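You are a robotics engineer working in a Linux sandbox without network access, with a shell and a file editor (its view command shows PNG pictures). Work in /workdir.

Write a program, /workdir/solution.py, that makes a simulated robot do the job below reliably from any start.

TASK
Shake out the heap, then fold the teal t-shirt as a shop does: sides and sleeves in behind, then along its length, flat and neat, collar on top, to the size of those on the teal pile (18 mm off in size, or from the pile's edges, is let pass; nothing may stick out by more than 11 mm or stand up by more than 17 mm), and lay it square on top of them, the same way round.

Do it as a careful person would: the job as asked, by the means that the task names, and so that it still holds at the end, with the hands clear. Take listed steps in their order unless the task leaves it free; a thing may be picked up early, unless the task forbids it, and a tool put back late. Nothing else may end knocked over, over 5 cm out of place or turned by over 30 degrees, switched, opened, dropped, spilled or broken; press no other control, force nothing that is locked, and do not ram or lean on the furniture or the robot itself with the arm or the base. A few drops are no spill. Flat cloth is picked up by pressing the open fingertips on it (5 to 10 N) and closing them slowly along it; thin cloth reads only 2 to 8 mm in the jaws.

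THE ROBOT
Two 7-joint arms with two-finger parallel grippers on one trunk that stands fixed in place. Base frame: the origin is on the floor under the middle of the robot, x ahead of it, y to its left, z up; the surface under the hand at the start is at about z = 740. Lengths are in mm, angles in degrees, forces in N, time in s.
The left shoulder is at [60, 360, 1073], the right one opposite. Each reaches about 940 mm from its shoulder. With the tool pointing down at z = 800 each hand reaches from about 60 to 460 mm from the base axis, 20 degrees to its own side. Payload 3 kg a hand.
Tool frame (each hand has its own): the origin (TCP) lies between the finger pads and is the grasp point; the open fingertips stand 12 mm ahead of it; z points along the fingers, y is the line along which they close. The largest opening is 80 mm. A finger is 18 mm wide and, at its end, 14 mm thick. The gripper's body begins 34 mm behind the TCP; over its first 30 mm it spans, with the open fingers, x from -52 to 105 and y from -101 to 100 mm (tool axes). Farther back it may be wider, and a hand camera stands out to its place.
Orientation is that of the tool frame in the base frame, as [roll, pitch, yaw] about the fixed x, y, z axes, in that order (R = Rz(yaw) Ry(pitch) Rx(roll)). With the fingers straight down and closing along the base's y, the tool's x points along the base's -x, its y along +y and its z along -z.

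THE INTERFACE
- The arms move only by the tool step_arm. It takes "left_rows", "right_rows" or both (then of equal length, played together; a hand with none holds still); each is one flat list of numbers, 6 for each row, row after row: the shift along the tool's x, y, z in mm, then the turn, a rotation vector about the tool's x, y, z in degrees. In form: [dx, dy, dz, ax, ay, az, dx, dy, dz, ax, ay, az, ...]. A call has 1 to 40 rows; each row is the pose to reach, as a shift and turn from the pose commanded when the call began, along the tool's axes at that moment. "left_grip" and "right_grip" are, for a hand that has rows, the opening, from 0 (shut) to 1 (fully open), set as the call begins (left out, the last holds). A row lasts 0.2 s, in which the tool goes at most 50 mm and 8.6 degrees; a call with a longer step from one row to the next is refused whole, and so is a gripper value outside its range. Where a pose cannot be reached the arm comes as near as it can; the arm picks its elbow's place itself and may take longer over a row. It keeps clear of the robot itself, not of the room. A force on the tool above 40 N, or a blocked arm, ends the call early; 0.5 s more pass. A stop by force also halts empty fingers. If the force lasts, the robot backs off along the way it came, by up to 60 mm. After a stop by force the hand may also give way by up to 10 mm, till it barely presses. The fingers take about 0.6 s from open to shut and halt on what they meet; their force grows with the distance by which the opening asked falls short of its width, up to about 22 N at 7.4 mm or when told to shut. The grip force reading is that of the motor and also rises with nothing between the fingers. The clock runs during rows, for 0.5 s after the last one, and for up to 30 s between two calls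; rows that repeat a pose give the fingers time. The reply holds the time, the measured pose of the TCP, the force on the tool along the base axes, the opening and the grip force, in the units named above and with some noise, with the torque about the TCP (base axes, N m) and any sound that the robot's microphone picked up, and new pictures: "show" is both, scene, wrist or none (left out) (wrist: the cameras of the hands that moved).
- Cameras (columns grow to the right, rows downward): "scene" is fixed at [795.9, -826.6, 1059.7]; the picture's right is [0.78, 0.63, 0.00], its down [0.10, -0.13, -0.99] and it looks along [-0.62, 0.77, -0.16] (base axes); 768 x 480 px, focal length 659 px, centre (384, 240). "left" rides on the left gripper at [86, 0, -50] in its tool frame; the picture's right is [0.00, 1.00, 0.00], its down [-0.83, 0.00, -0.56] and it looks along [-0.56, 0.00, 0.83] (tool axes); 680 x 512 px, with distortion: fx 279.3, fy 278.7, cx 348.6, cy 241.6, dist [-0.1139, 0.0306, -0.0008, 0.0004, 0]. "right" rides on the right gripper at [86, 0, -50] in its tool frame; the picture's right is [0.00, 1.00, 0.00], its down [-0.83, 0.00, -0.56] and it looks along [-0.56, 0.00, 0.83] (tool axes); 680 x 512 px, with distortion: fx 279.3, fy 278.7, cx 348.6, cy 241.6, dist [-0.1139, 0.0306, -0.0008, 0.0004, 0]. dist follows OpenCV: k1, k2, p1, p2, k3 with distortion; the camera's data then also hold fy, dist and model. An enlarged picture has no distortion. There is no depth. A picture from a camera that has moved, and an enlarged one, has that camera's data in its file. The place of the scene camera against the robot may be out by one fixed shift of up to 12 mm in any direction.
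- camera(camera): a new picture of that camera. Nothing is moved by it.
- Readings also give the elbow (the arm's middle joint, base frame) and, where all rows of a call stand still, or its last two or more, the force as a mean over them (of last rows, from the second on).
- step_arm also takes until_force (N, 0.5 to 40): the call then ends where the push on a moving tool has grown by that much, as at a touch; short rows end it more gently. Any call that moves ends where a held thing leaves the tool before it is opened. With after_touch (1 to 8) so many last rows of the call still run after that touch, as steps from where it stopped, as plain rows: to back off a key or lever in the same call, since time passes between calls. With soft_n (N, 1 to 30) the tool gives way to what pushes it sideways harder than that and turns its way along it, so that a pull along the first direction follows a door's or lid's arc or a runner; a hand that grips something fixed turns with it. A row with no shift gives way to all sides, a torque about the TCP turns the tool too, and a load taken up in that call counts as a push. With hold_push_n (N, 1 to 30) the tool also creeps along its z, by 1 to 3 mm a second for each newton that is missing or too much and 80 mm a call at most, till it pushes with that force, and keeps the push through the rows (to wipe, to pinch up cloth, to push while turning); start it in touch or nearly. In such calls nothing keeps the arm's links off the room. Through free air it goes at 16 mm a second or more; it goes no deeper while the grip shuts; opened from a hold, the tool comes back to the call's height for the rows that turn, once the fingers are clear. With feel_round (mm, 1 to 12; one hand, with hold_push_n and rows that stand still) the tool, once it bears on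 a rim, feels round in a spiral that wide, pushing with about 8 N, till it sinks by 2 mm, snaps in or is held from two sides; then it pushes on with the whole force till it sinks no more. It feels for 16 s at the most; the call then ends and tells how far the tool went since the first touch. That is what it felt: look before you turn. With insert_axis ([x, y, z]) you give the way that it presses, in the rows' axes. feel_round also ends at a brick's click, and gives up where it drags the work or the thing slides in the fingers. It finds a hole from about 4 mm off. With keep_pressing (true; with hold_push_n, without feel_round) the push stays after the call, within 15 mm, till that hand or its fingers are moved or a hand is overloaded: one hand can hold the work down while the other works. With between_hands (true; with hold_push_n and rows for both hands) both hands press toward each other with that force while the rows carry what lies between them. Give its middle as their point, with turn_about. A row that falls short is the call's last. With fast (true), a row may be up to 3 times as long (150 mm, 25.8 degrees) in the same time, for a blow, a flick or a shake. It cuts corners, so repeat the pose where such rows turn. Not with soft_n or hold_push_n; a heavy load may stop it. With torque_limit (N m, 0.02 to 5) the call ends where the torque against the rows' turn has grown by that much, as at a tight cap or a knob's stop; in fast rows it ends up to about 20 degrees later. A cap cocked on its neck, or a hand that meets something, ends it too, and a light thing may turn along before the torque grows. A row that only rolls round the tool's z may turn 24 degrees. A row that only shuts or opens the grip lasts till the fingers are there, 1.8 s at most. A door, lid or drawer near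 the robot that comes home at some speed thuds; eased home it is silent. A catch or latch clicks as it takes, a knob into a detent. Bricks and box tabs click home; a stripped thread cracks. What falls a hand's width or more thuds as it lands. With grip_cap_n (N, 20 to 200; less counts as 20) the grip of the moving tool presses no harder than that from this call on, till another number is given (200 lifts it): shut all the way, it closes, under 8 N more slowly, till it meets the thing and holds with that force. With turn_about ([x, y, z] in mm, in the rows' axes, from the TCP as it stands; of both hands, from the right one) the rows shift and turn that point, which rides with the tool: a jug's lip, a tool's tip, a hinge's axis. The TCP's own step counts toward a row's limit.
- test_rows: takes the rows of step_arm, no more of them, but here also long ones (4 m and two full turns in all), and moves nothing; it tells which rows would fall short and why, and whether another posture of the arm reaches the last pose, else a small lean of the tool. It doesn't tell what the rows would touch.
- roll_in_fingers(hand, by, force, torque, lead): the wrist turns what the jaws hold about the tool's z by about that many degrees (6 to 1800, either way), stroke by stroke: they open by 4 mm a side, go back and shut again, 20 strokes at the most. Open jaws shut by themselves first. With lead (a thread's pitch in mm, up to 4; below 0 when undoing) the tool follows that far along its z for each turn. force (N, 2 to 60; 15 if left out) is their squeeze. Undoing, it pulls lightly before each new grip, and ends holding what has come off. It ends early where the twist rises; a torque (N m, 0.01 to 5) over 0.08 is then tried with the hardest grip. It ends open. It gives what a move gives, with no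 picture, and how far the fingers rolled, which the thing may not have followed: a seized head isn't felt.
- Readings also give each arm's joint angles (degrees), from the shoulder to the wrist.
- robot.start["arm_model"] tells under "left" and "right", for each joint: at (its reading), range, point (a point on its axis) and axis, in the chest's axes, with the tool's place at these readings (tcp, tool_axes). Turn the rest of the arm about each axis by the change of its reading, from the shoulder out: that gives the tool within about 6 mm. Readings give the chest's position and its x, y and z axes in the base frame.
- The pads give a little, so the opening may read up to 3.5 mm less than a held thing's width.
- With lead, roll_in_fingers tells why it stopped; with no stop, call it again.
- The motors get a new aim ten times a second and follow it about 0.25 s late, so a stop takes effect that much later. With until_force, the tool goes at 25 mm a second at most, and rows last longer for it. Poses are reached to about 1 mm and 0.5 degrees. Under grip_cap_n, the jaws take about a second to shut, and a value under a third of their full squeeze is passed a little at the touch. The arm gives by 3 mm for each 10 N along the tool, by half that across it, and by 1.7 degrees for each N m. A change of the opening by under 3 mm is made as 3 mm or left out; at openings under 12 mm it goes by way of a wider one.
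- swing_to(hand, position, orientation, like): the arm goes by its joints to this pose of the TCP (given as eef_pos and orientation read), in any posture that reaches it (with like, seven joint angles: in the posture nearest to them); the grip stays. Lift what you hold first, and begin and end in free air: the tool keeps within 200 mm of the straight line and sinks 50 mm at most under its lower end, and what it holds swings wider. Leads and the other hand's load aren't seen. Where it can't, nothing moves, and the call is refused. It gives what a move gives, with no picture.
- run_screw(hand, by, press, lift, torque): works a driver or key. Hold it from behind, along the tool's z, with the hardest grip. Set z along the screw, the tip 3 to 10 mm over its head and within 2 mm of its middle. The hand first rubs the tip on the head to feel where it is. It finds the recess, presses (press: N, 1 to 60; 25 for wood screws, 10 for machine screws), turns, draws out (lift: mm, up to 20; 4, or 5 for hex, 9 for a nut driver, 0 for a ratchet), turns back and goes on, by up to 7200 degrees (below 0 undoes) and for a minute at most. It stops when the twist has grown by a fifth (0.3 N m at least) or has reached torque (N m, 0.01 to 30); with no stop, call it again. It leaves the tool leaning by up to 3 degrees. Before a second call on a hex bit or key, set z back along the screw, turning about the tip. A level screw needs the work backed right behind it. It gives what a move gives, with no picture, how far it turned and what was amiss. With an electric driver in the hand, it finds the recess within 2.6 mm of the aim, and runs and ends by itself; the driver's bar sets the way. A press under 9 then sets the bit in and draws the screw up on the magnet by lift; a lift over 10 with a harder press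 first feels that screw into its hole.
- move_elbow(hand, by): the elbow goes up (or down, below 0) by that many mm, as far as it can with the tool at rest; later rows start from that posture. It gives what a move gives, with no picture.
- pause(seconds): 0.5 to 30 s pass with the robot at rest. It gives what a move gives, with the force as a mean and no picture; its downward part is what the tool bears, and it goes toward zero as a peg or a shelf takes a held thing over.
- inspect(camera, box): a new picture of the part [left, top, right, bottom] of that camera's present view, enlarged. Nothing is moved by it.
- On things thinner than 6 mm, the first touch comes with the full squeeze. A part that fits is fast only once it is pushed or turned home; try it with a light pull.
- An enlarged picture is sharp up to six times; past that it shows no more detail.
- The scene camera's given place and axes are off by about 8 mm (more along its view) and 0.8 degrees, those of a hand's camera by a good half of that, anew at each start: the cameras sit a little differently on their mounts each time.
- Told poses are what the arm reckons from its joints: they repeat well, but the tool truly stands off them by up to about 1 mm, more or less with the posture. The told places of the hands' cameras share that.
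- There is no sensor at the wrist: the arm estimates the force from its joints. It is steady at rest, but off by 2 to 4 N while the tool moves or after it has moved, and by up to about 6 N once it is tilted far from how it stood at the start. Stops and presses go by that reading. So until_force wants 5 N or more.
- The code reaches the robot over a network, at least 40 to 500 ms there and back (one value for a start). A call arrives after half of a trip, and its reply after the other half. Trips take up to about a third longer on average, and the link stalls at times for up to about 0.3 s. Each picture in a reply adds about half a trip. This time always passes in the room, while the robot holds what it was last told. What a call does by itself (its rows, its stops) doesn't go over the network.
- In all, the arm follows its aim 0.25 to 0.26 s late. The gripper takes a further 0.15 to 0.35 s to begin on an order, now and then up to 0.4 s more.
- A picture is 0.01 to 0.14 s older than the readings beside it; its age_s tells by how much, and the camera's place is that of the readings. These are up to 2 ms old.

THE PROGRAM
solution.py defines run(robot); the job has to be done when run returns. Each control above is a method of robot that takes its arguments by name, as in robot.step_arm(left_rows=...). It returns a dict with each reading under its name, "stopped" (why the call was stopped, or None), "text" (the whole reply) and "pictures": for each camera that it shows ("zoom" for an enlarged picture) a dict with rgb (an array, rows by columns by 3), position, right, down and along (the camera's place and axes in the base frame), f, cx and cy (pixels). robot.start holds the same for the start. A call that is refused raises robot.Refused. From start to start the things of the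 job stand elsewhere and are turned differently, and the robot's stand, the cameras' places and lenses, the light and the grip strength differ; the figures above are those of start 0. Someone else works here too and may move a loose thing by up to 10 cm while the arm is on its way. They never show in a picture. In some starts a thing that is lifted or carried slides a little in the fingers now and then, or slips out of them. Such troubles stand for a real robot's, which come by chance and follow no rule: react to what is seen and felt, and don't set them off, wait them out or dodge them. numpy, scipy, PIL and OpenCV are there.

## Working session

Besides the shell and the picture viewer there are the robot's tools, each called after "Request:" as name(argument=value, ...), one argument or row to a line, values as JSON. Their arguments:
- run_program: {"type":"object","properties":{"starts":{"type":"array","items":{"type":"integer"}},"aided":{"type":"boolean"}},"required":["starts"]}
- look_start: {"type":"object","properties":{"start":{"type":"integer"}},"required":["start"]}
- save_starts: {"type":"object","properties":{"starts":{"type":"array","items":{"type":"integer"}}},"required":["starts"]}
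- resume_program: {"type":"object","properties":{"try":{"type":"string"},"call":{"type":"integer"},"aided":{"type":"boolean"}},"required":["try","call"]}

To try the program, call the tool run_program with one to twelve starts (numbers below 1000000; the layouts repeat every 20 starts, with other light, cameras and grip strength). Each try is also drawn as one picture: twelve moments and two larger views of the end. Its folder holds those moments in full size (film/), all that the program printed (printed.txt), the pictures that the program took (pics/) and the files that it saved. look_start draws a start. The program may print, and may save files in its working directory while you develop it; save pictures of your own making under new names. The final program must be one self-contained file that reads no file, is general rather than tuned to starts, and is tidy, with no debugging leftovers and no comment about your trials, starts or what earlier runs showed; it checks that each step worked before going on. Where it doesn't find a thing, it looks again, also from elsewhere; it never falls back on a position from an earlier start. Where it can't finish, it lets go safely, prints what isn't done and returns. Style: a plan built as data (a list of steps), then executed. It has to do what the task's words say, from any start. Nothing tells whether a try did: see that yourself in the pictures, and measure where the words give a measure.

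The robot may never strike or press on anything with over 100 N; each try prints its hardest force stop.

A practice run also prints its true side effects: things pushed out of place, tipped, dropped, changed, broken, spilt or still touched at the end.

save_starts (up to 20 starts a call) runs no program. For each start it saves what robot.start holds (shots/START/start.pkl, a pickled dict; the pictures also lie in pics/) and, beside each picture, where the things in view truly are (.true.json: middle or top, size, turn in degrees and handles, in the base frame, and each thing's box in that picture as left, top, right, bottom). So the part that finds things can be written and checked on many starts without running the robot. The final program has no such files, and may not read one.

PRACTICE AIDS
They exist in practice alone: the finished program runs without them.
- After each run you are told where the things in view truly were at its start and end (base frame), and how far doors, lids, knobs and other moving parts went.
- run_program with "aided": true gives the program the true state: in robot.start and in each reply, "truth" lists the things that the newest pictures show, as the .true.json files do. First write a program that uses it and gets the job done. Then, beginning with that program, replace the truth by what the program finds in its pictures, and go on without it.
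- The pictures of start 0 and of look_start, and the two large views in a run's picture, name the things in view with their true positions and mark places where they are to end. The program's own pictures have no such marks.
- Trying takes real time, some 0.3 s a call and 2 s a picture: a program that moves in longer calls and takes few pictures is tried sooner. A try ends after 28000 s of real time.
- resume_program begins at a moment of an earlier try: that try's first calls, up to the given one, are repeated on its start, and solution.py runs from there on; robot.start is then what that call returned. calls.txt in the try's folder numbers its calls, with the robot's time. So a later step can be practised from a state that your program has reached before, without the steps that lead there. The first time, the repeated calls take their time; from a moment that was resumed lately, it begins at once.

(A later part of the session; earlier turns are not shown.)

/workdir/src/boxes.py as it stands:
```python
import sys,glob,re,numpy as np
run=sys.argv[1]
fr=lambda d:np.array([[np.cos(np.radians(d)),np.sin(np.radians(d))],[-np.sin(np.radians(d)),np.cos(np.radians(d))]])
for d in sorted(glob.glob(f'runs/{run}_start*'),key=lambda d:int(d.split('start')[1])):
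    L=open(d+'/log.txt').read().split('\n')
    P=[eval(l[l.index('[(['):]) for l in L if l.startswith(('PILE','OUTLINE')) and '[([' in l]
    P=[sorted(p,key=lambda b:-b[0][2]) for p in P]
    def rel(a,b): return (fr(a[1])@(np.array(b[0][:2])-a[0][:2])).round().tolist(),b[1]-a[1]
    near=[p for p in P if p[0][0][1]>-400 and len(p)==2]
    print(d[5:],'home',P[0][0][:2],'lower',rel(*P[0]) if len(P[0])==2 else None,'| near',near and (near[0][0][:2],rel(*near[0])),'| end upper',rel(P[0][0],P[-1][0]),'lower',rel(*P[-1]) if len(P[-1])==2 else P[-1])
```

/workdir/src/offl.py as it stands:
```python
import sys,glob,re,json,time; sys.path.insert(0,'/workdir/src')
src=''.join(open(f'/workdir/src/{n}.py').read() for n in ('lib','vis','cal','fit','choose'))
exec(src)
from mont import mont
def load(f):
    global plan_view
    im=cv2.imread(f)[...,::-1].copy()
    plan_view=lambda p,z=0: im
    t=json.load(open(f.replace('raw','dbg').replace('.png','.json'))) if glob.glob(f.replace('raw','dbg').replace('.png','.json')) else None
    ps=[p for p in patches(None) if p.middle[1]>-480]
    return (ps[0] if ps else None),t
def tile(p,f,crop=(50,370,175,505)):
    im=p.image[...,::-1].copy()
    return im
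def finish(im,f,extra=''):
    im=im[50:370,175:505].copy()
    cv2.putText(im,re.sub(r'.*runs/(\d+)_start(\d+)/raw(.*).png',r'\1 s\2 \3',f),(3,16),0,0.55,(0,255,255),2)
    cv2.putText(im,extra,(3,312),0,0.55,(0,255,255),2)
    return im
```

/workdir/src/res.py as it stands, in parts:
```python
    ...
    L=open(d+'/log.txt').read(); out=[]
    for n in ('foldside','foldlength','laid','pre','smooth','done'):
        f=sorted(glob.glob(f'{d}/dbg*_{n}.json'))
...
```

Request:
run_program(
  starts=[100,101,103,106,108,110,111,112,115,116,118,119],
  aided=true,
)

```text
start 100: the program ran to its end; ended at 451 s after 156 calls; force stops 0; side effects: none; picture: runs/021_start100/film.png
truly, at the start (base frame, mm): teal t-shirt middle [497.0, -275.0, 775.0], its own corners (two of the hem, then the upper outer ends) [[416.0, -270.0, 742.0], [492.0, -252.0, 741.0], [514.0, -373.0, 741.0], [436.0, -202.0, 743.0]], the middle of its top edge [588.0, -328.0, 741.0], 17% lying open; folded teal t-shirt middle [474.0, -704.0, 771.0], turned -102.0 degrees; folded teal t-shirt middle [484.0, -707.0, 750.0], turned -105.0 degrees
truly, at the end (base frame, mm): teal t-shirt middle [460.0, -703.0, 792.0], its own corners (two of the hem, then the upper outer ends) [[596.0, -689.0, 798.0], [587.0, -751.0, 792.0], [456.0, -677.0, 787.0], [476.0, -731.0, 794.0]], the middle of its top edge [561.0, -725.0, 792.0], 31% lying open; icing leaflet middle [937.0, 397.0, 873.0], turned -90.0 degrees; folded teal t-shirt middle [474.0, -698.0, 771.0], turned -101.0 degrees; gingerbread leaflet middle [937.0, -345.0, 873.0], turned -90.0 degrees; folded teal t-shirt middle [481.0, -711.0, 750.0], turned -104.0 degrees
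the shirt lies folded on the pile

start 101: the program ran to its end; ended at 449 s after 153 calls; force stops 0; side effects: none; picture: runs/021_start101/film.png
truly, at the start (base frame, mm): teal t-shirt middle [480.0, -295.0, 775.0], its own corners (two of the hem, then the upper outer ends) [[560.0, -299.0, 742.0], [484.0, -318.0, 741.0], [462.0, -197.0, 741.0], [540.0, -368.0, 743.0]], the middle of its top edge [388.0, -242.0, 741.0], 17% lying open; folded teal t-shirt middle [455.0, -744.0, 771.0], turned -90.0 degrees; folded teal t-shirt middle [464.0, -740.0, 750.0], turned -92.0 degrees
truly, at the end (base frame, mm): teal t-shirt middle [444.0, -745.0, 791.0], its own corners (two of the hem, then the upper outer ends) [[576.0, -713.0, 791.0], [580.0, -782.0, 793.0], [438.0, -723.0, 786.0], [465.0, -795.0, 797.0]], the middle of its top edge [545.0, -739.0, 787.0], 31% lying open; icing leaflet middle [937.0, 397.0, 873.0], turned -90.0 degrees; gingerbread leaflet middle [937.0, -345.0, 873.0], turned -90.0 degrees; folded teal t-shirt middle [457.0, -742.0, 771.0], turned -90.0 degrees; folded teal t-shirt middle [464.0, -746.0, 750.0], turned -92.0 degrees
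the shirt lies folded on the pile

start 103: the program ran to its end; ended at 455 s after 136 calls; force stops 0; side effects: none; picture: runs/021_start103/film.png
truly, at the start (base frame, mm): teal t-shirt middle [480.0, -295.0, 775.0], its own corners (two of the hem, then the upper outer ends) [[560.0, -299.0, 742.0], [484.0, -318.0, 741.0], [462.0, -197.0, 741.0], [540.0, -368.0, 743.0]], the middle of its top edge [388.0, -242.0, 741.0], 17% lying open; folded teal t-shirt middle [455.0, -730.0, 771.0], turned -115.0 degrees; folded teal t-shirt middle [465.0, -725.0, 750.0], turned -118.0 degrees
truly, at the end (base frame, mm): teal t-shirt middle [446.0, -724.0, 791.0], its own corners (two of the hem, then the upper outer ends) [[581.0, -746.0, 789.0], [549.0, -829.0, 795.0], [419.0, -693.0, 790.0], [484.0, -730.0, 800.0]], the middle of its top edge [534.0, -775.0, 788.0], 31% lying open; icing leaflet middle [937.0, 397.0, 873.0], turned -90.0 degrees; gingerbread leaflet middle [937.0, -345.0, 873.0], turned -90.0 degrees; folded teal t-shirt middle [456.0, -726.0, 771.0], turned -114.0 degrees; folded teal t-shirt middle [463.0, -730.0, 750.0], turned -117.0 degrees
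the shirt lies folded on the pile

start 106: the program ran to its end; ended at 950 s after 316 calls; force stops 0; side effects: none; picture: runs/021_start106/film.png
truly, at the start (base frame, mm): teal t-shirt middle [497.0, -275.0, 775.0], its own corners (two of the hem, then the upper outer ends) [[416.0, -270.0, 742.0], [492.0, -252.0, 741.0], [514.0, -373.0, 741.0], [436.0, -202.0, 743.0]], the middle of its top edge [588.0, -328.0, 741.0], 17% lying open; folded teal t-shirt middle [564.0, -666.0, 771.0], turned -86.0 degrees; folded teal t-shirt middle [575.0, -658.0, 750.0], turned -88.0 degrees
truly, at the end (base frame, mm): teal t-shirt middle [552.0, -665.0, 792.0], its own corners (two of the hem, then the upper outer ends) [[662.0, -625.0, 791.0], [684.0, -678.0, 794.0], [578.0, -663.0, 791.0], [592.0, -657.0, 797.0]], the middle of its top edge [664.0, -663.0, 790.0], 31% lying open; folded teal t-shirt middle [556.0, -662.0, 771.0], turned -86.0 degrees; folded teal t-shirt middle [573.0, -664.0, 750.0], turned -88.0 degrees; icing leaflet middle [937.0, 397.0, 873.0], turned -90.0 degrees; gingerbread leaflet middle [937.0, -345.0, 873.0], turned -90.0 degrees
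opening the shirt by its tip: stopped in row 14 (right hand): the held thing left the tool; the commanded pose is now the measured one
the shirt lies folded on the pile

start 108: the program ran to its end; ended at 599 s after 186 calls; force stops 0; side effects: none; picture: runs/021_start108/film.png
truly, at the start (base frame, mm): teal t-shirt middle [497.0, -275.0, 775.0], its own corners (two of the hem, then the upper outer ends) [[416.0, -270.0, 742.0], [492.0, -252.0, 741.0], [514.0, -373.0, 741.0], [436.0, -202.0, 743.0]], the middle of its top edge [588.0, -328.0, 741.0], 17% lying open; folded teal t-shirt middle [520.0, -689.0, 771.0], turned -111.0 degrees; folded teal t-shirt middle [530.0, -686.0, 750.0], turned -113.0 degrees
truly, at the end (base frame, mm): teal t-shirt middle [514.0, -686.0, 791.0], its own corners (two of the hem, then the upper outer ends) [[639.0, -697.0, 793.0], [620.0, -766.0, 796.0], [540.0, -646.0, 789.0], [536.0, -726.0, 799.0]], the middle of its top edge [615.0, -729.0, 787.0], 30% lying open; folded teal t-shirt middle [522.0, -686.0, 771.0], turned -110.0 degrees; folded teal t-shirt middle [531.0, -692.0, 750.0], turned -113.0 degrees; icing leaflet middle [937.0, 397.0, 873.0], turned -90.0 degrees; gingerbread leaflet middle [937.0, -345.0, 873.0], turned -90.0 degrees
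the shirt lies folded on the pile

start 110: the program ran to its end; ended at 449 s after 154 calls; force stops 0; side effects: none; picture: runs/021_start110/film.png
truly, at the start (base frame, mm): teal t-shirt middle [497.0, -275.0, 775.0], its own corners (two of the hem, then the upper outer ends) [[416.0, -270.0, 742.0], [492.0, -252.0, 741.0], [514.0, -373.0, 741.0], [436.0, -202.0, 743.0]], the middle of its top edge [588.0, -328.0, 741.0], 17% lying open; folded teal t-shirt middle [480.0, -622.0, 771.0], turned -99.0 degrees; folded teal t-shirt middle [489.0, -626.0, 750.0], turned -101.0 degrees
truly, at the end (base frame, mm): teal t-shirt middle [470.0, -634.0, 791.0], its own corners (two of the hem, then the upper outer ends) [[592.0, -622.0, 788.0], [598.0, -679.0, 783.0], [472.0, -598.0, 790.0], [494.0, -662.0, 794.0]], the middle of its top edge [573.0, -660.0, 790.0], 29% lying open; folded teal t-shirt middle [466.0, -616.0, 771.0], turned -101.0 degrees; folded teal t-shirt middle [492.0, -632.0, 750.0], turned -101.0 degrees; icing leaflet middle [937.0, 397.0, 873.0], turned -90.0 degrees; gingerbread leaflet middle [937.0, -345.0, 873.0], turned -90.0 degrees
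pat it flat: the shirt's edges lie [-10.0, -0.0, 12.0, 2.0] mm outside the pile's
not done: pat it flat

start 111: the program ran to its end; ended at 426 s after 131 calls; force stops 0; side effects: none; picture: runs/021_start111/film.png
truly, at the start (base frame, mm): teal t-shirt middle [480.0, -295.0, 775.0], its own corners (two of the hem, then the upper outer ends) [[560.0, -299.0, 742.0], [484.0, -318.0, 741.0], [462.0, -197.0, 741.0], [540.0, -368.0, 743.0]], the middle of its top edge [388.0, -242.0, 741.0], 17% lying open; folded teal t-shirt middle [481.0, -679.0, 771.0], turned -108.0 degrees; folded teal t-shirt middle [491.0, -678.0, 750.0], turned -111.0 degrees
truly, at the end (base frame, mm): teal t-shirt middle [460.0, -677.0, 790.0], its own corners (two of the hem, then the upper outer ends) [[585.0, -691.0, 783.0], [567.0, -751.0, 792.0], [481.0, -674.0, 786.0], [449.0, -711.0, 798.0]], the middle of its top edge [570.0, -709.0, 789.0], 31% lying open; folded teal t-shirt middle [461.0, -667.0, 771.0], turned -109.0 degrees; icing leaflet middle [937.0, 397.0, 873.0], turned -90.0 degrees; folded teal t-shirt middle [477.0, -680.0, 750.0], turned -110.0 degrees; gingerbread leaflet middle [937.0, -345.0, 873.0], turned -90.0 degrees
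pat it flat: the shirt's edges lie [3.0, 3.0, 5.0, 14.0] mm outside the pile's
not done: pat it flat

start 112: the program ran to its end; ended at 869 s after 290 calls; force stops 0; side effects: none; picture: runs/021_start112/film.png
truly, at the start (base frame, mm): teal t-shirt middle [480.0, -295.0, 775.0], its own corners (two of the hem, then the upper outer ends) [[560.0, -299.0, 742.0], [484.0, -318.0, 741.0], [462.0, -197.0, 741.0], [540.0, -368.0, 743.0]], the middle of its top edge [388.0, -242.0, 741.0], 17% lying open; folded teal t-shirt middle [494.0, -637.0, 771.0], turned -104.0 degrees; folded teal t-shirt middle [504.0, -639.0, 750.0], turned -107.0 degrees
truly, at the end (base frame, mm): teal t-shirt middle [485.0, -638.0, 791.0], its own corners (two of the hem, then the upper outer ends) [[611.0, -639.0, 790.0], [610.0, -700.0, 782.0], [482.0, -601.0, 791.0], [512.0, -660.0, 800.0]], the middle of its top edge [586.0, -666.0, 788.0], 29% lying open; folded teal t-shirt middle [479.0, -630.0, 771.0], turned -104.0 degrees; folded teal t-shirt middle [499.0, -644.0, 750.0], turned -106.0 degrees; icing leaflet middle [937.0, 397.0, 873.0], turned -90.0 degrees; gingerbread leaflet middle [937.0, -345.0, 873.0], turned -90.0 degrees
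fold the other side in: the fold is off its line
while drawing back: a hand did not get there
the shirt lies folded on the pile

start 115: the program ran to its end; ended at 473 s after 152 calls; force stops 0; side effects: none; picture: runs/021_start115/film.png
truly, at the start (base frame, mm): teal t-shirt middle [479.0, -295.0, 775.0], its own corners (two of the hem, then the upper outer ends) [[560.0, -300.0, 742.0], [484.0, -318.0, 741.0], [462.0, -197.0, 741.0], [540.0, -368.0, 743.0]], the middle of its top edge [388.0, -242.0, 741.0], 17% lying open; folded teal t-shirt middle [547.0, -708.0, 771.0], turned -69.0 degrees; folded teal t-shirt middle [555.0, -697.0, 750.0], turned -71.0 degrees
truly, at the end (base frame, mm): teal t-shirt middle [533.0, -712.0, 791.0], its own corners (two of the hem, then the upper outer ends) [[649.0, -630.0, 792.0], [671.0, -700.0, 797.0], [520.0, -703.0, 786.0], [555.0, -752.0, 797.0]], the middle of its top edge [630.0, -666.0, 789.0], 31% lying open; folded teal t-shirt middle [543.0, -707.0, 771.0], turned -69.0 degrees; folded teal t-shirt middle [552.0, -705.0, 750.0], turned -71.0 degrees; icing leaflet middle [937.0, 397.0, 873.0], turned -90.0 degrees; gingerbread leaflet middle [937.0, -345.0, 873.0], turned -90.0 degrees
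the shirt lies folded on the pile

start 116: the program ran to its end; ended at 537 s after 167 calls; force stops 0; side effects: none; picture: runs/021_start116/film.png
truly, at the start (base frame, mm): teal t-shirt middle [479.0, -295.0, 775.0], its own corners (two of the hem, then the upper outer ends) [[560.0, -300.0, 742.0], [484.0, -318.0, 741.0], [462.0, -197.0, 741.0], [540.0, -368.0, 743.0]], the middle of its top edge [388.0, -242.0, 741.0], 17% lying open; folded teal t-shirt middle [549.0, -722.0, 771.0], turned -62.0 degrees; folded teal t-shirt middle [556.0, -713.0, 750.0], turned -65.0 degrees
truly, at the end (base frame, mm): teal t-shirt middle [527.0, -731.0, 791.0], its own corners (two of the hem, then the upper outer ends) [[632.0, -633.0, 799.0], [676.0, -705.0, 795.0], [487.0, -751.0, 786.0], [548.0, -772.0, 804.0]], the middle of its top edge [600.0, -668.0, 787.0], 32% lying open; folded teal t-shirt middle [545.0, -724.0, 771.0], turned -63.0 degrees; icing leaflet middle [937.0, 397.0, 873.0], turned -90.0 degrees; folded teal t-shirt middle [552.0, -724.0, 750.0], turned -64.0 degrees; gingerbread leaflet middle [937.0, -345.0, 873.0], turned -90.0 degrees
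pat it flat: the shirt's edges lie [16.0, 13.0, 6.0, -4.0] mm outside the pile's
not done: pat it flat

start 118: the program ran to its end; ended at 435 s after 141 calls; force stops 0; side effects: none; picture: runs/021_start118/film.png
truly, at the start (base frame, mm): teal t-shirt middle [497.0, -275.0, 775.0], its own corners (two of the hem, then the upper outer ends) [[416.0, -270.0, 742.0], [492.0, -252.0, 741.0], [514.0, -373.0, 741.0], [436.0, -202.0, 743.0]], the middle of its top edge [588.0, -328.0, 741.0], 17% lying open; folded teal t-shirt middle [528.0, -655.0, 771.0], turned -59.0 degrees; folded teal t-shirt middle [533.0, -646.0, 750.0], turned -61.0 degrees
truly, at the end (base frame, mm): teal t-shirt middle [513.0, -665.0, 791.0], its own corners (two of the hem, then the upper outer ends) [[612.0, -583.0, 795.0], [639.0, -634.0, 792.0], [492.0, -642.0, 788.0], [533.0, -665.0, 800.0]], the middle of its top edge [607.0, -617.0, 790.0], 31% lying open; folded teal t-shirt middle [521.0, -657.0, 771.0], turned -59.0 degrees; folded teal t-shirt middle [529.0, -657.0, 750.0], turned -61.0 degrees; icing leaflet middle [937.0, 397.0, 873.0], turned -90.0 degrees; gingerbread leaflet middle [937.0, -345.0, 873.0], turned -90.0 degrees
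the shirt lies folded on the pile

start 119: the program ran to its end; ended at 423 s after 143 calls; force stops 0; side effects: none; picture: runs/021_start119/film.png
truly, at the start (base frame, mm): teal t-shirt middle [480.0, -295.0, 775.0], its own corners (two of the hem, then the upper outer ends) [[560.0, -299.0, 742.0], [484.0, -318.0, 741.0], [462.0, -197.0, 741.0], [540.0, -368.0, 743.0]], the middle of its top edge [388.0, -242.0, 741.0], 17% lying open; folded teal t-shirt middle [574.0, -725.0, 771.0], turned -101.0 degrees
truly, at the end (base frame, mm): teal t-shirt middle [563.0, -724.0, 791.0], its own corners (two of the hem, then the upper outer ends) [[697.0, -713.0, 793.0], [683.0, -792.0, 796.0], [562.0, -704.0, 787.0], [581.0, -779.0, 794.0]], the middle of its top edge [670.0, -737.0, 789.0], 31% lying open; folded teal t-shirt middle [580.0, -721.0, 771.0], turned -100.0 degrees; icing leaflet middle [937.0, 397.0, 873.0], turned -90.0 degrees; folded teal t-shirt middle [585.0, -734.0, 750.0], turned -103.0 degrees; gingerbread leaflet middle [937.0, -345.0, 873.0], turned -90.0 degrees
the shirt lies folded on the pile
```

```bash
cd /workdir; sed -i "s/for n in ('foldside','foldlength','laid','pre','smooth','done')/for n in ('foldside','measurepacket','laid','pre','smooth','done')/" src/res.py; python3 src/res.py 021 | cut -c1-900; python3 src/boxes.py 021; NAME=smooth python3 src/final.py 021 100 101 103 106 108 110 111 112 115 116 118 119
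```

```text
== 021_start100 {'layout': 0, 'half': (99, 103), 'depth': 22, 'high': 95}
     foldside D=62 z=781 | measurepacket D=70 z=782 | laid D=64 z=815 | pre D=64 z=812 | smooth D=64 z=811 | done D=63 z=811
     diagonal | sleeves | hem | MISSED edge | STRIP [523.  25.] -177.7 480 202 | PACKET [657.  26.] 4.5 234 207 0.98 [3.0, 4.0, 2.0, 2.0] | PACKET [658.  26.] 4.4 234 207 0.98 [3.0, 3.0, 2.0, 2.0] | OUTLINE laid [5.9, 2.8, -0.9, 4.8] | OUTLINE smooth [6.0, 2.8, 2.7, 4.6]
== 021_start101 {'layout': 1, 'half': (103, 104), 'depth': 22, 'high': 80}
     foldside D=76 z=771 | measurepacket D=74 z=773 | laid D=69 z=815 | pre D=69 z=810 | smooth D=69 z=810 | done D=69 z=811
     diagonal | sleeves | hem | STRIP [522.  16.] 178.8 481 206 | MISSED edge | MISSED edge | PACKET [653.  15.] -4.9 235 208 0.99 [2.0, 1.0, 1.0, 1.0] | PACKET [653.  16.] -4.8 236 209 0.99 [2.0, 1.0, 1.0, 1.0] | OUTLINE laid [2.8, 4.4, 2.5, 0.0] | OUTLINE smooth [4.6, 4.9, 5.1, -1.1]
== 021_start103 {'layout': 3, 'half': (103, 104), 'depth': 27, 'high': 95}
     foldside D=95 z=780 | measurepacket D=97 z=775 | laid D=89 z=817 | pre D=89 z=814 | smooth D=89 z=813 | done D=89 z=814
     diagonal | hem | MISSED edge | STRIP [526.  23.] -177.6 478 208 | PACKET [661.  33.] -0.1 237 213 0.97 [1.0, 3.0, 1.0, 1.0] | PACKET [661.  32.] -0.1 237 212 0.97 [1.0, 4.0, 1.0, 1.0] | OUTLINE laid [3.6, 6.5, 3.8, 1.2] | OUTLINE smooth [3.6, 6.4, 4.5, 1.3]
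== 021_start106 {'layout': 6, 'half': (99, 103), 'depth': 27, 'high': 95}
     foldside D=52 z=787 | measurepacket D=60 z=780 | laid D=58 z=820 | pre D=58 z=813 | smooth D=59 z=813 | done D=57 z=813
     diagonal | TROUBLE stopped in row 14 (right hand): the held thing left the tool; the commanded pose i | failed | tipP | sleeves | hemP | cuff | sleeves | hem | tip | hem | sleeves | hem | MISSED edge | MISSED edge | STRIP [524.  27.] 177.5 482 206 | PACKET [659.  20.] -5.8 237 216 0.95 [4.0, 2.0, 2.0, 5.0] | PACKET [659.  19.] -5.8 238 216 0.95 [3.0, 3.0, 2.0, 5.0] | OUTLINE laid [0.9, 8.8, -2.9, 4.3] | OUTLINE smooth [1.0, 9.5, 1.0, 4.6]
== 021_start108 {'layout': 8, 'half': (99, 103), 'depth': 22, 'high': 110}
     foldside D=71 z=778 | measurepacket D=64 z=783 | laid D=72 z=812 | pre D=72 z=811 | smooth D=72 z=808 | done D=72 z=808
     diagonalP | sleevesP | hemP | cuff | sleeves | hem | MISSED edge | STRIP [533.  31.] -178.1 473 201 | PACKET [665.  35.] 1.6 228 201 0.97 [2.0, 1.0, 1.0, 2.0] | PACKET [664.  35.] 1.5 228 201 0.97 [2.0, 1.0, 2.0, 2.0] | OUTLINE laid [-5.5, 0.8, -1.1, -2.8] | OUTLINE smooth [-5.5, 1.0, 2.3, -2.9]
== 021_start110 {'layout': 10, 'half': (99, 103), 'depth': 27, 'high': 80}
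     foldside D=62 z=781 | measurepacket D=62 z=777 | laid D=58 z=815 | pre D=58 z=814 | smooth D=58 z=810 | done D=57 z=808
     diagonal | sleeves | hem | MISSED edge | STRIP [528.  47.] 178.5 476 201 | PACKET [660.  45.] -2.2 229 204 0.98 [1.0, 1.0, 2.0, 2.0] | PACKET [661.  46.] -2.1 229 204 0.98 [2.0, 1.0, 1.0, 2.0] | OUTLINE laid [-9.9, -0.5, 12.1, 1.5] | OUTLINE smooth [-9.9, -0.5, 12.1, 1.5] | FAILED pat it flat the shirt's edges lie [-10.0, -0.0, 12.0, 2.0] mm outside the pile's
== 021_start111 {'layout': 11, 'half': (103, 104), 'depth': 27, 'high': 110}
     foldside D=67 z=773 | measurepacket D=71 z=781 | laid D=62 z=818 | pre D=61 z=812 | smooth D=61 z=812 | done D=63 z=812
     diagonal | hem | STRIP [529.  23.] -176.7 481 210 | PACKET [657.  30.] 3.6 237 217 0.97 [3.0, 2.0, 2.0, 2.0] | PACKET [656.  30.] 3.5 237 217 0.97 [3.0, 2.0, 2.0, 2.0] | OUTLINE laid [3.3, 4.9, 4.1, 14.0] | OUTLINE smooth [3.3, 3.4, 4.5, 14.1] | FAILED pat it flat the shirt's edges lie [3.0, 3.0, 5.0, 14.0] mm outside the pile's
== 021_start112 {'layout': 12, 'half': (99, 103), 'depth': 22, 'high': 95}
     foldside D=49 z=775 | measurepacket D=59 z=783 | laid D=60 z=817 | pre D=60 z=811 | smooth D=60 z=810 | done D=61 z=809
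     diagonal | hem | FAILED fold the other side in the fold is off its line | #70 let_go:1 SHORT | #72 let_go:1 SHORT | CLEAR a hand did not get there | diagonal | tip | tipP | tipP | hemP | cuff | sleeves | hem | STRIP [531.  28.] -178.2 476 193 | MISSED edge | PACKET [663.  33.] 0.4 233 201 0.96 [2.0, 3.0, 0.0, 1.0] | PACKET [663.  33.] 0.3 233 201 0.97 [2.0, 3.0, 0.0, 1.0] | OUTLINE laid [-8.0, -2.3, 11.4, -4.0] | OUTLINE smooth [-8.8, -1.3, 10.2, -2.0]
== 021_start115 {'layout': 15, 'half': (103, 104), 'depth': 27, 'high': 95}
     foldside D=70 z=781 | measurepacket D=75 z=788 | laid D=73 z=819 | pre D=73 z=816 | smooth D=73 z=816 | done D=73 z=816
     diagonal | tipP | hem | STRIP [528.  12.] 178.6 478 210 | PACKET [655.   9.] 0.4 237 212 0.96 [3.0, 1.0, 1.0, 1.0] | PACKET [655.   9.] 0.4 238 213 0.96 [3.0, 1.0, 1.0, 1.0] | OUTLINE laid [6.4, 3.3, 0.2, 3.2] | OUTLINE smooth [6.3, 3.3, 0.9, 3.3]
== 021_start116 {'layout': 16, 'half': (99, 103), 'depth': 22, 'high': 80}
     foldside D=88 z=778 | measurepacket D=99 z=786 | laid D=84 z=819 | pre D=84 z=818 | smooth D=85 z=818 | done D=84 z=818
     diagonal | tip | sleeves | hem | STRIP [534.  20.] -174.5 476 205 | MISSED edge | PACKET [666.  34.] 2.6 246 210 0.96 [1.0, 1.0, 1.0, 1.0] | PACKET [666.  34.] 2.9 247 210 0.96 [1.0, 1.0, 1.0, 1.0] | OUTLINE laid [14.0, 11.4, 3.3, -5.1] | OUTLINE smooth [15.9, 12.6, 6.2, -4.3] | FAILED pat it flat the shirt's edges lie [16.0, 13.0, 6.0, -4.0] mm outside the pile's
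== 021_start118 {'layout': 18, 'half': (99, 103), 'depth': 27, 'high': 95}
     foldside D=60 z=776 | measurepacket D=62 z=782 | laid D=57 z=816 | pre D=57 z=815 | smooth D=59 z=813 | done D=58 z=813
     diagonal | sleeves | hem | STRIP [531.  18.] 178.0 477 202 | PACKET [662.  12.] 0.6 237 207 0.97 [5.0, 3.0, 1.0, 2.0] | PACKET [662.  12.] 0.8 237 207 0.97 [5.0, 3.0, 1.0, 2.0] | OUTLINE laid [7.1, 2.9, -3.7, 2.4] | OUTLINE smooth [7.1, 4.7, -0.2, 1.7]
== 021_start119 {'layout': 19, 'half': (103, 104), 'depth': 27, 'high': 80}
     foldside D=71 z=776 | measurepacket D=78 z=787 | laid D=80 z=816 | pre D=80 z=812 | smooth D=80 z=811 | done D=80 z=811
     diagonal | hem | STRIP [526.  13.] -179.7 480 204 | PACKET [662.  13.] 0.6 234 209 0.97 [4.0, 1.0, 1.0, 3.0] | PACKET [663.  13.] 0.6 234 209 0.97 [3.0, 1.0, 2.0, 3.0] | OUTLINE laid [-3.0, 1.2, 1.2, 4.6] | OUTLINE smooth [-3.0, 1.2, 5.4, 3.2]
021_start100 home ([474.0, -704.0, 771.0], -12.0) lower ([10.0, -1.0], -3.0) | near (([381.0, 6.0, 771.0], 5.0), ([13.0, -4.0], -2.0)) | end upper ([-1.0, 6.0], 1.0) lower ([9.0, -11.0], -3.0)
021_start101 home ([455.0, -744.0, 771.0], 0.0) lower ([9.0, 4.0], -2.0) | near (([384.0, 38.0, 771.0], -4.0), ([9.0, -8.0], -1.0)) | end upper ([-71.0, 782.0], -4.0) lower ([9.0, -8.0], -1.0)
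021_start103 home ([455.0, -730.0, 771.0], -25.0) lower ([7.0, 9.0], -3.0) | near (([387.0, 33.0, 771.0], 1.0), ([8.0, -5.0], -2.0)) | end upper ([7.0, 3.0], -2.0) lower [([463.0, -730.0, 750.0], -27.0, 0)]
021_start106 home ([564.0, -666.0, 771.0], 4.0) lower ([12.0, 7.0], -2.0) | near (([395.0, 46.0, 771.0], -4.0), ([8.0, -8.0], -2.0)) | end upper ([-8.0, 5.0], 0.0) lower ([17.0, -3.0], -2.0)
021_start108 home ([520.0, -689.0, 771.0], -21.0) lower ([8.0, 6.0], -2.0) | near (([397.0, 28.0, 771.0], 3.0), ([10.0, -4.0], -2.0)) | end upper ([1.0, 4.0], 1.0) lower ([11.0, -3.0], -3.0)
021_start110 home ([480.0, -622.0, 771.0], -9.0) lower ([10.0, -3.0], -2.0) | near (([395.0, 55.0, 771.0], 0.0), ([7.0, -6.0], -3.0)) | end upper ([-15.0, 4.0], -2.0) lower ([29.0, -11.0], 0.0)
021_start111 home ([481.0, -679.0, 771.0], -18.0) lower ([9.0, 4.0], -3.0) | near (([387.0, 13.0, 771.0], 4.0), ([11.0, -3.0], -2.0)) | end upper ([-23.0, 5.0], -1.0) lower ([19.0, -7.0], -1.0)
021_start112 home ([494.0, -637.0, 771.0], -14.0) lower ([10.0, 0.0], -3.0) | near (([394.0, 32.0, 771.0], 2.0), ([8.0, -4.0], -2.0)) | end upper ([-16.0, 3.0], 0.0) lower ([23.0, -9.0], -2.0)
021_start115 home ([547.0, -708.0, 771.0], 21.0) lower ([11.0, 7.0], -2.0) | near (([383.0, 7.0, 771.0], 2.0), ([9.0, -3.0], -2.0)) | end upper ([-3.0, 2.0], 0.0) lower ([9.0, -1.0], -2.0)
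021_start116 home ([549.0, -722.0, 771.0], 28.0) lower ([10.0, 5.0], -3.0) | near (([395.0, 20.0, 771.0], 3.0), ([10.0, -3.0], -1.0)) | end upper ([-4.0, 0.0], -1.0) lower ([6.0, -3.0], -1.0)
021_start118 home ([528.0, -655.0, 771.0], 31.0) lower ([9.0, 5.0], -2.0) | near (([390.0, 8.0, 771.0], 2.0), ([9.0, -3.0], -1.0)) | end upper ([-7.0, 2.0], 0.0) lower ([7.0, -4.0], -2.0)
021_start119 home ([574.0, -725.0, 771.0], -11.0) lower ([10.0, -1.0], -2.0) | near (([393.0, 10.0, 771.0], 2.0), ([8.0, -4.0], -3.0)) | end upper ([5.0, 5.0], 1.0) lower ([7.0, -12.0], -3.0)
100 s -122.0 131.0 t -112.0 110.0 top 811.0 mid [-13, -2] N [90, -3] own [[118, 40], [120, -24], [-22, 22], [8, -27]] corners [[-118, 103, 798], [-114, -107, 801], [133, -93, 787], [134, 97, 787]]
101 s -126.0 128.0 t -108.0 112.0 top 810.0 mid [-14, 1] N [88, 7] own [[118, 32], [122, -37], [-20, 22], [7, -50]] corners [[-115, -108, 788], [134, -92, 787], [128, 105, 791], [-114, 106, 788]]
103 s -135.0 118.0 t -109.0 118.0 top 813.0 mid [-22, 4] N [79, -2] own [[107, 46], [118, -43], [-60, 20], [15, 16]] corners [[-129, 106, 790], [-122, -109, 789], [124, -96, 777], [118, 110, 785]]
106 s -116.0 133.0 t -115.0 117.0 top 813.0 mid [-4, 0] N [108, -5] own [[107, 33], [126, -22], [22, 0], [36, 5]] corners [[-111, 106, 800], [-104, -117, 783], [141, -84, 771], [124, 105, 783]]
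108 s -118.0 124.0 t -107.0 107.0 top 808.0 mid [-7, -2] N [103, -6] own [[114, 32], [120, -39], [3, 45], [28, -32]] corners [[-113, 102, 791], [-110, -108, 788], [128, -98, 793], [122, 103, 789]]
110 s -112.0 135.0 t -113.0 106.0 top 810.0 mid [7, -6] N [112, -12] own [[125, 28], [141, -27], [2, 29], [36, -29]] corners [[-96, 97, 792], [-93, -109, 791], [143, -98, 763], [138, 96, 782]]
111 s -112.0 136.0 t -122.0 107.0 top 812.0 mid [3, -8] N [117, -1] own [[125, 21], [129, -41], [22, 2], [4, -44]] corners [[-101, 103, 801], [-95, -115, 792], [142, -98, 778], [144, 94, 771]]
112 s -111.0 133.0 t -107.0 105.0 top 810.0 mid [8, 0] N [112, -2] own [[129, 31], [144, -28], [-5, 34], [40, -14]] corners [[-97, 103, 787], [-93, -107, 790], [145, -93, 755], [141, 101, 779]]
115 s -124.0 128.0 t -112.0 110.0 top 816.0 mid [-11, 0] N [95, 10] own [[125, 37], [122, -36], [-20, 14], [-6, -45]] corners [[-115, 103, 800], [-116, -107, 788], [133, -90, 790], [132, 109, 781]]
116 s -128.0 138.0 t -105.0 118.0 top 818.0 mid [-20, 4] N [73, 25] own [[118, 42], [124, -43], [-65, 4], [-20, -42]] corners [[-122, 107, 784], [-114, -105, 787], [133, -93, 783], [143, 102, 784]]
118 s -122.0 129.0 t -110.0 111.0 top 813.0 mid [-11, -3] N [95, -9] own [[117, 18], [113, -41], [-17, 29], [6, -12]] corners [[-118, 105, 789], [-117, -107, 786], [133, -95, 784], [134, 90, 784]]
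119 s -127.0 120.0 t -111.0 109.0 top 811.0 mid [-16, -2] N [91, 3] own [[112, 31], [113, -49], [-21, 17], [10, -53]] corners [[-121, 96, 784], [-121, -103, 794], [124, -101, 784], [123, 106, 792]]
```

View /workdir/tmp/m.png

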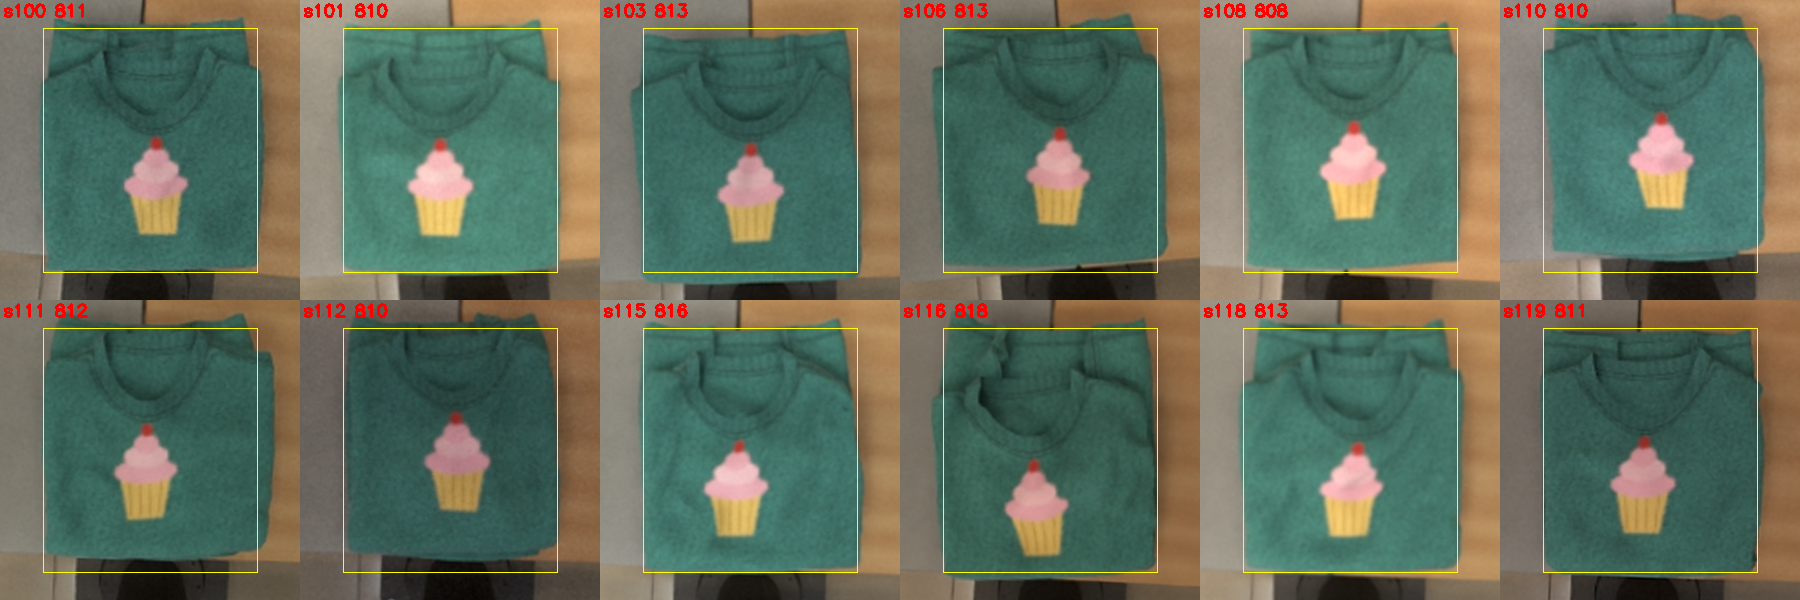

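```bash
cd /workdir; ls; ls src src/f runs | head -200; wc -l src/f/*.py; cat build.py; cat src/variant.py
```

```text
build.py
build.sh
pics
runs
shots
solution.py
src
start0
tmp
xb.sh
runs:
002_start1
003_start0
004_start5
004_start6
005_start14
005_start15
005_start2
005_start5
005_start6
005_start9
006_start20
006_start21
006_start22
006_start23
006_start24
006_start25
006_start26
006_start27
006_start28
006_start29
006_start30
006_start31
007_start0
007_start13
007_start16
007_start17
007_start3
007_start8
008_start0
009_start0
009_start1
009_start10
009_start11
009_start2
009_start3
009_start4
009_start5
009_start6
009_start7
009_start8
009_start9
010_start10
011_start5
012_start0
012_start1
012_start10
012_start11
012_start2
012_start3
012_start4
012_start5
012_start6
012_start7
012_start8
012_start9
013_start0
013_start1
013_start10
013_start11
013_start2
013_start3
013_start4
013_start5
013_start6
013_start7
013_start8
013_start9
014_start0
014_start1
014_start10
014_start11
014_start2
014_start3
014_start4
014_start5
014_start6
014_start7
014_start8
014_start9
015_start10
015_start11
015_start12
015_start13
015_start14
015_start15
015_start16
015_start17
015_start18
015_start19
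015_start8
015_start9
016_start0
016_start1
016_start13
016_start14
016_start17
016_start2
016_start3
016_start4
016_start5
016_start6
016_start7
016_start9
017_start14
018_start14
019_start14
020_start14
021_start100
021_start101
021_start103
021_start106
021_start108
021_start110
021_start111
021_start112
021_start115
021_start116
021_start118
021_start119

src:
boxes.py
cal.py
choose.py
cuffs.py
e1.py
e10.py
e11.py
e2.py
e3.py
e4.py
e5.py
e6.py
e7.py
e8.py
e9.py
exp.py
f
f_016
final.py
fit.py
kin.py
lib.py
mock.py
mont.py
offl.py
res.py
sides.py
splay.py
strip.py
summ.py
twist.py
variant.py
view.py
vis.py
x1.py
x2.py
x3.py
zoom.py

src/f:
a_arms.py
b_vision.py
c_shape.py
d_job.py
  261 src/f/a_arms.py
  198 src/f/b_vision.py
  174 src/f/c_shape.py
  524 src/f/d_job.py
 1157 total
"""build.py dev|final -> solution.py"""
import sys,glob,re
src=''.join(open(f).read() for f in sorted(glob.glob('/workdir/src/f/*.py')))
if sys.argv[1]=='dev':
    src+=open('/workdir/src/variant.py').read()
else:
    src=re.sub(r'(?ms)^ *# dev\{\n.*?^ *# dev\}\n','',src)
    src=re.sub(r'(?m)^.*# dev\n','',src)
open('/workdir/'+(sys.argv[2] if len(sys.argv)>2 else 'solution.py'),'w').write(src)


LAYOUTS = np.array([(474, -704, -12), (455, -744, 0), (498, -617, 22), (455, -730, -25), (529, -652, 18), (523, -676, 7), (564, -666, 4), (489, -641, 0), (520, -689, -21), (461, -733, -6), (480, -622, -9), (481, -679, -18), (494, -637, -14), (451, -687, -10), (538, -676, -7), (547, -708, 21), (550, -722, 28), (559, -667, 23), (528, -654, 31), (574, -725, -11)])


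def choose(pile):
    global FOLD_LINE
    k = int(np.linalg.norm(LAYOUTS - (*pile.middle, heading(pile.up)), axis=1).argmin())
    V.update(layout=k, half=((99, 103), (103, 104))[k % 2], depth=(22, 27)[k // 2 % 2], high=(95, 80, 110)[k % 3])
    FOLD_LINE = ((0, 480), V["half"])
    log(V)
```

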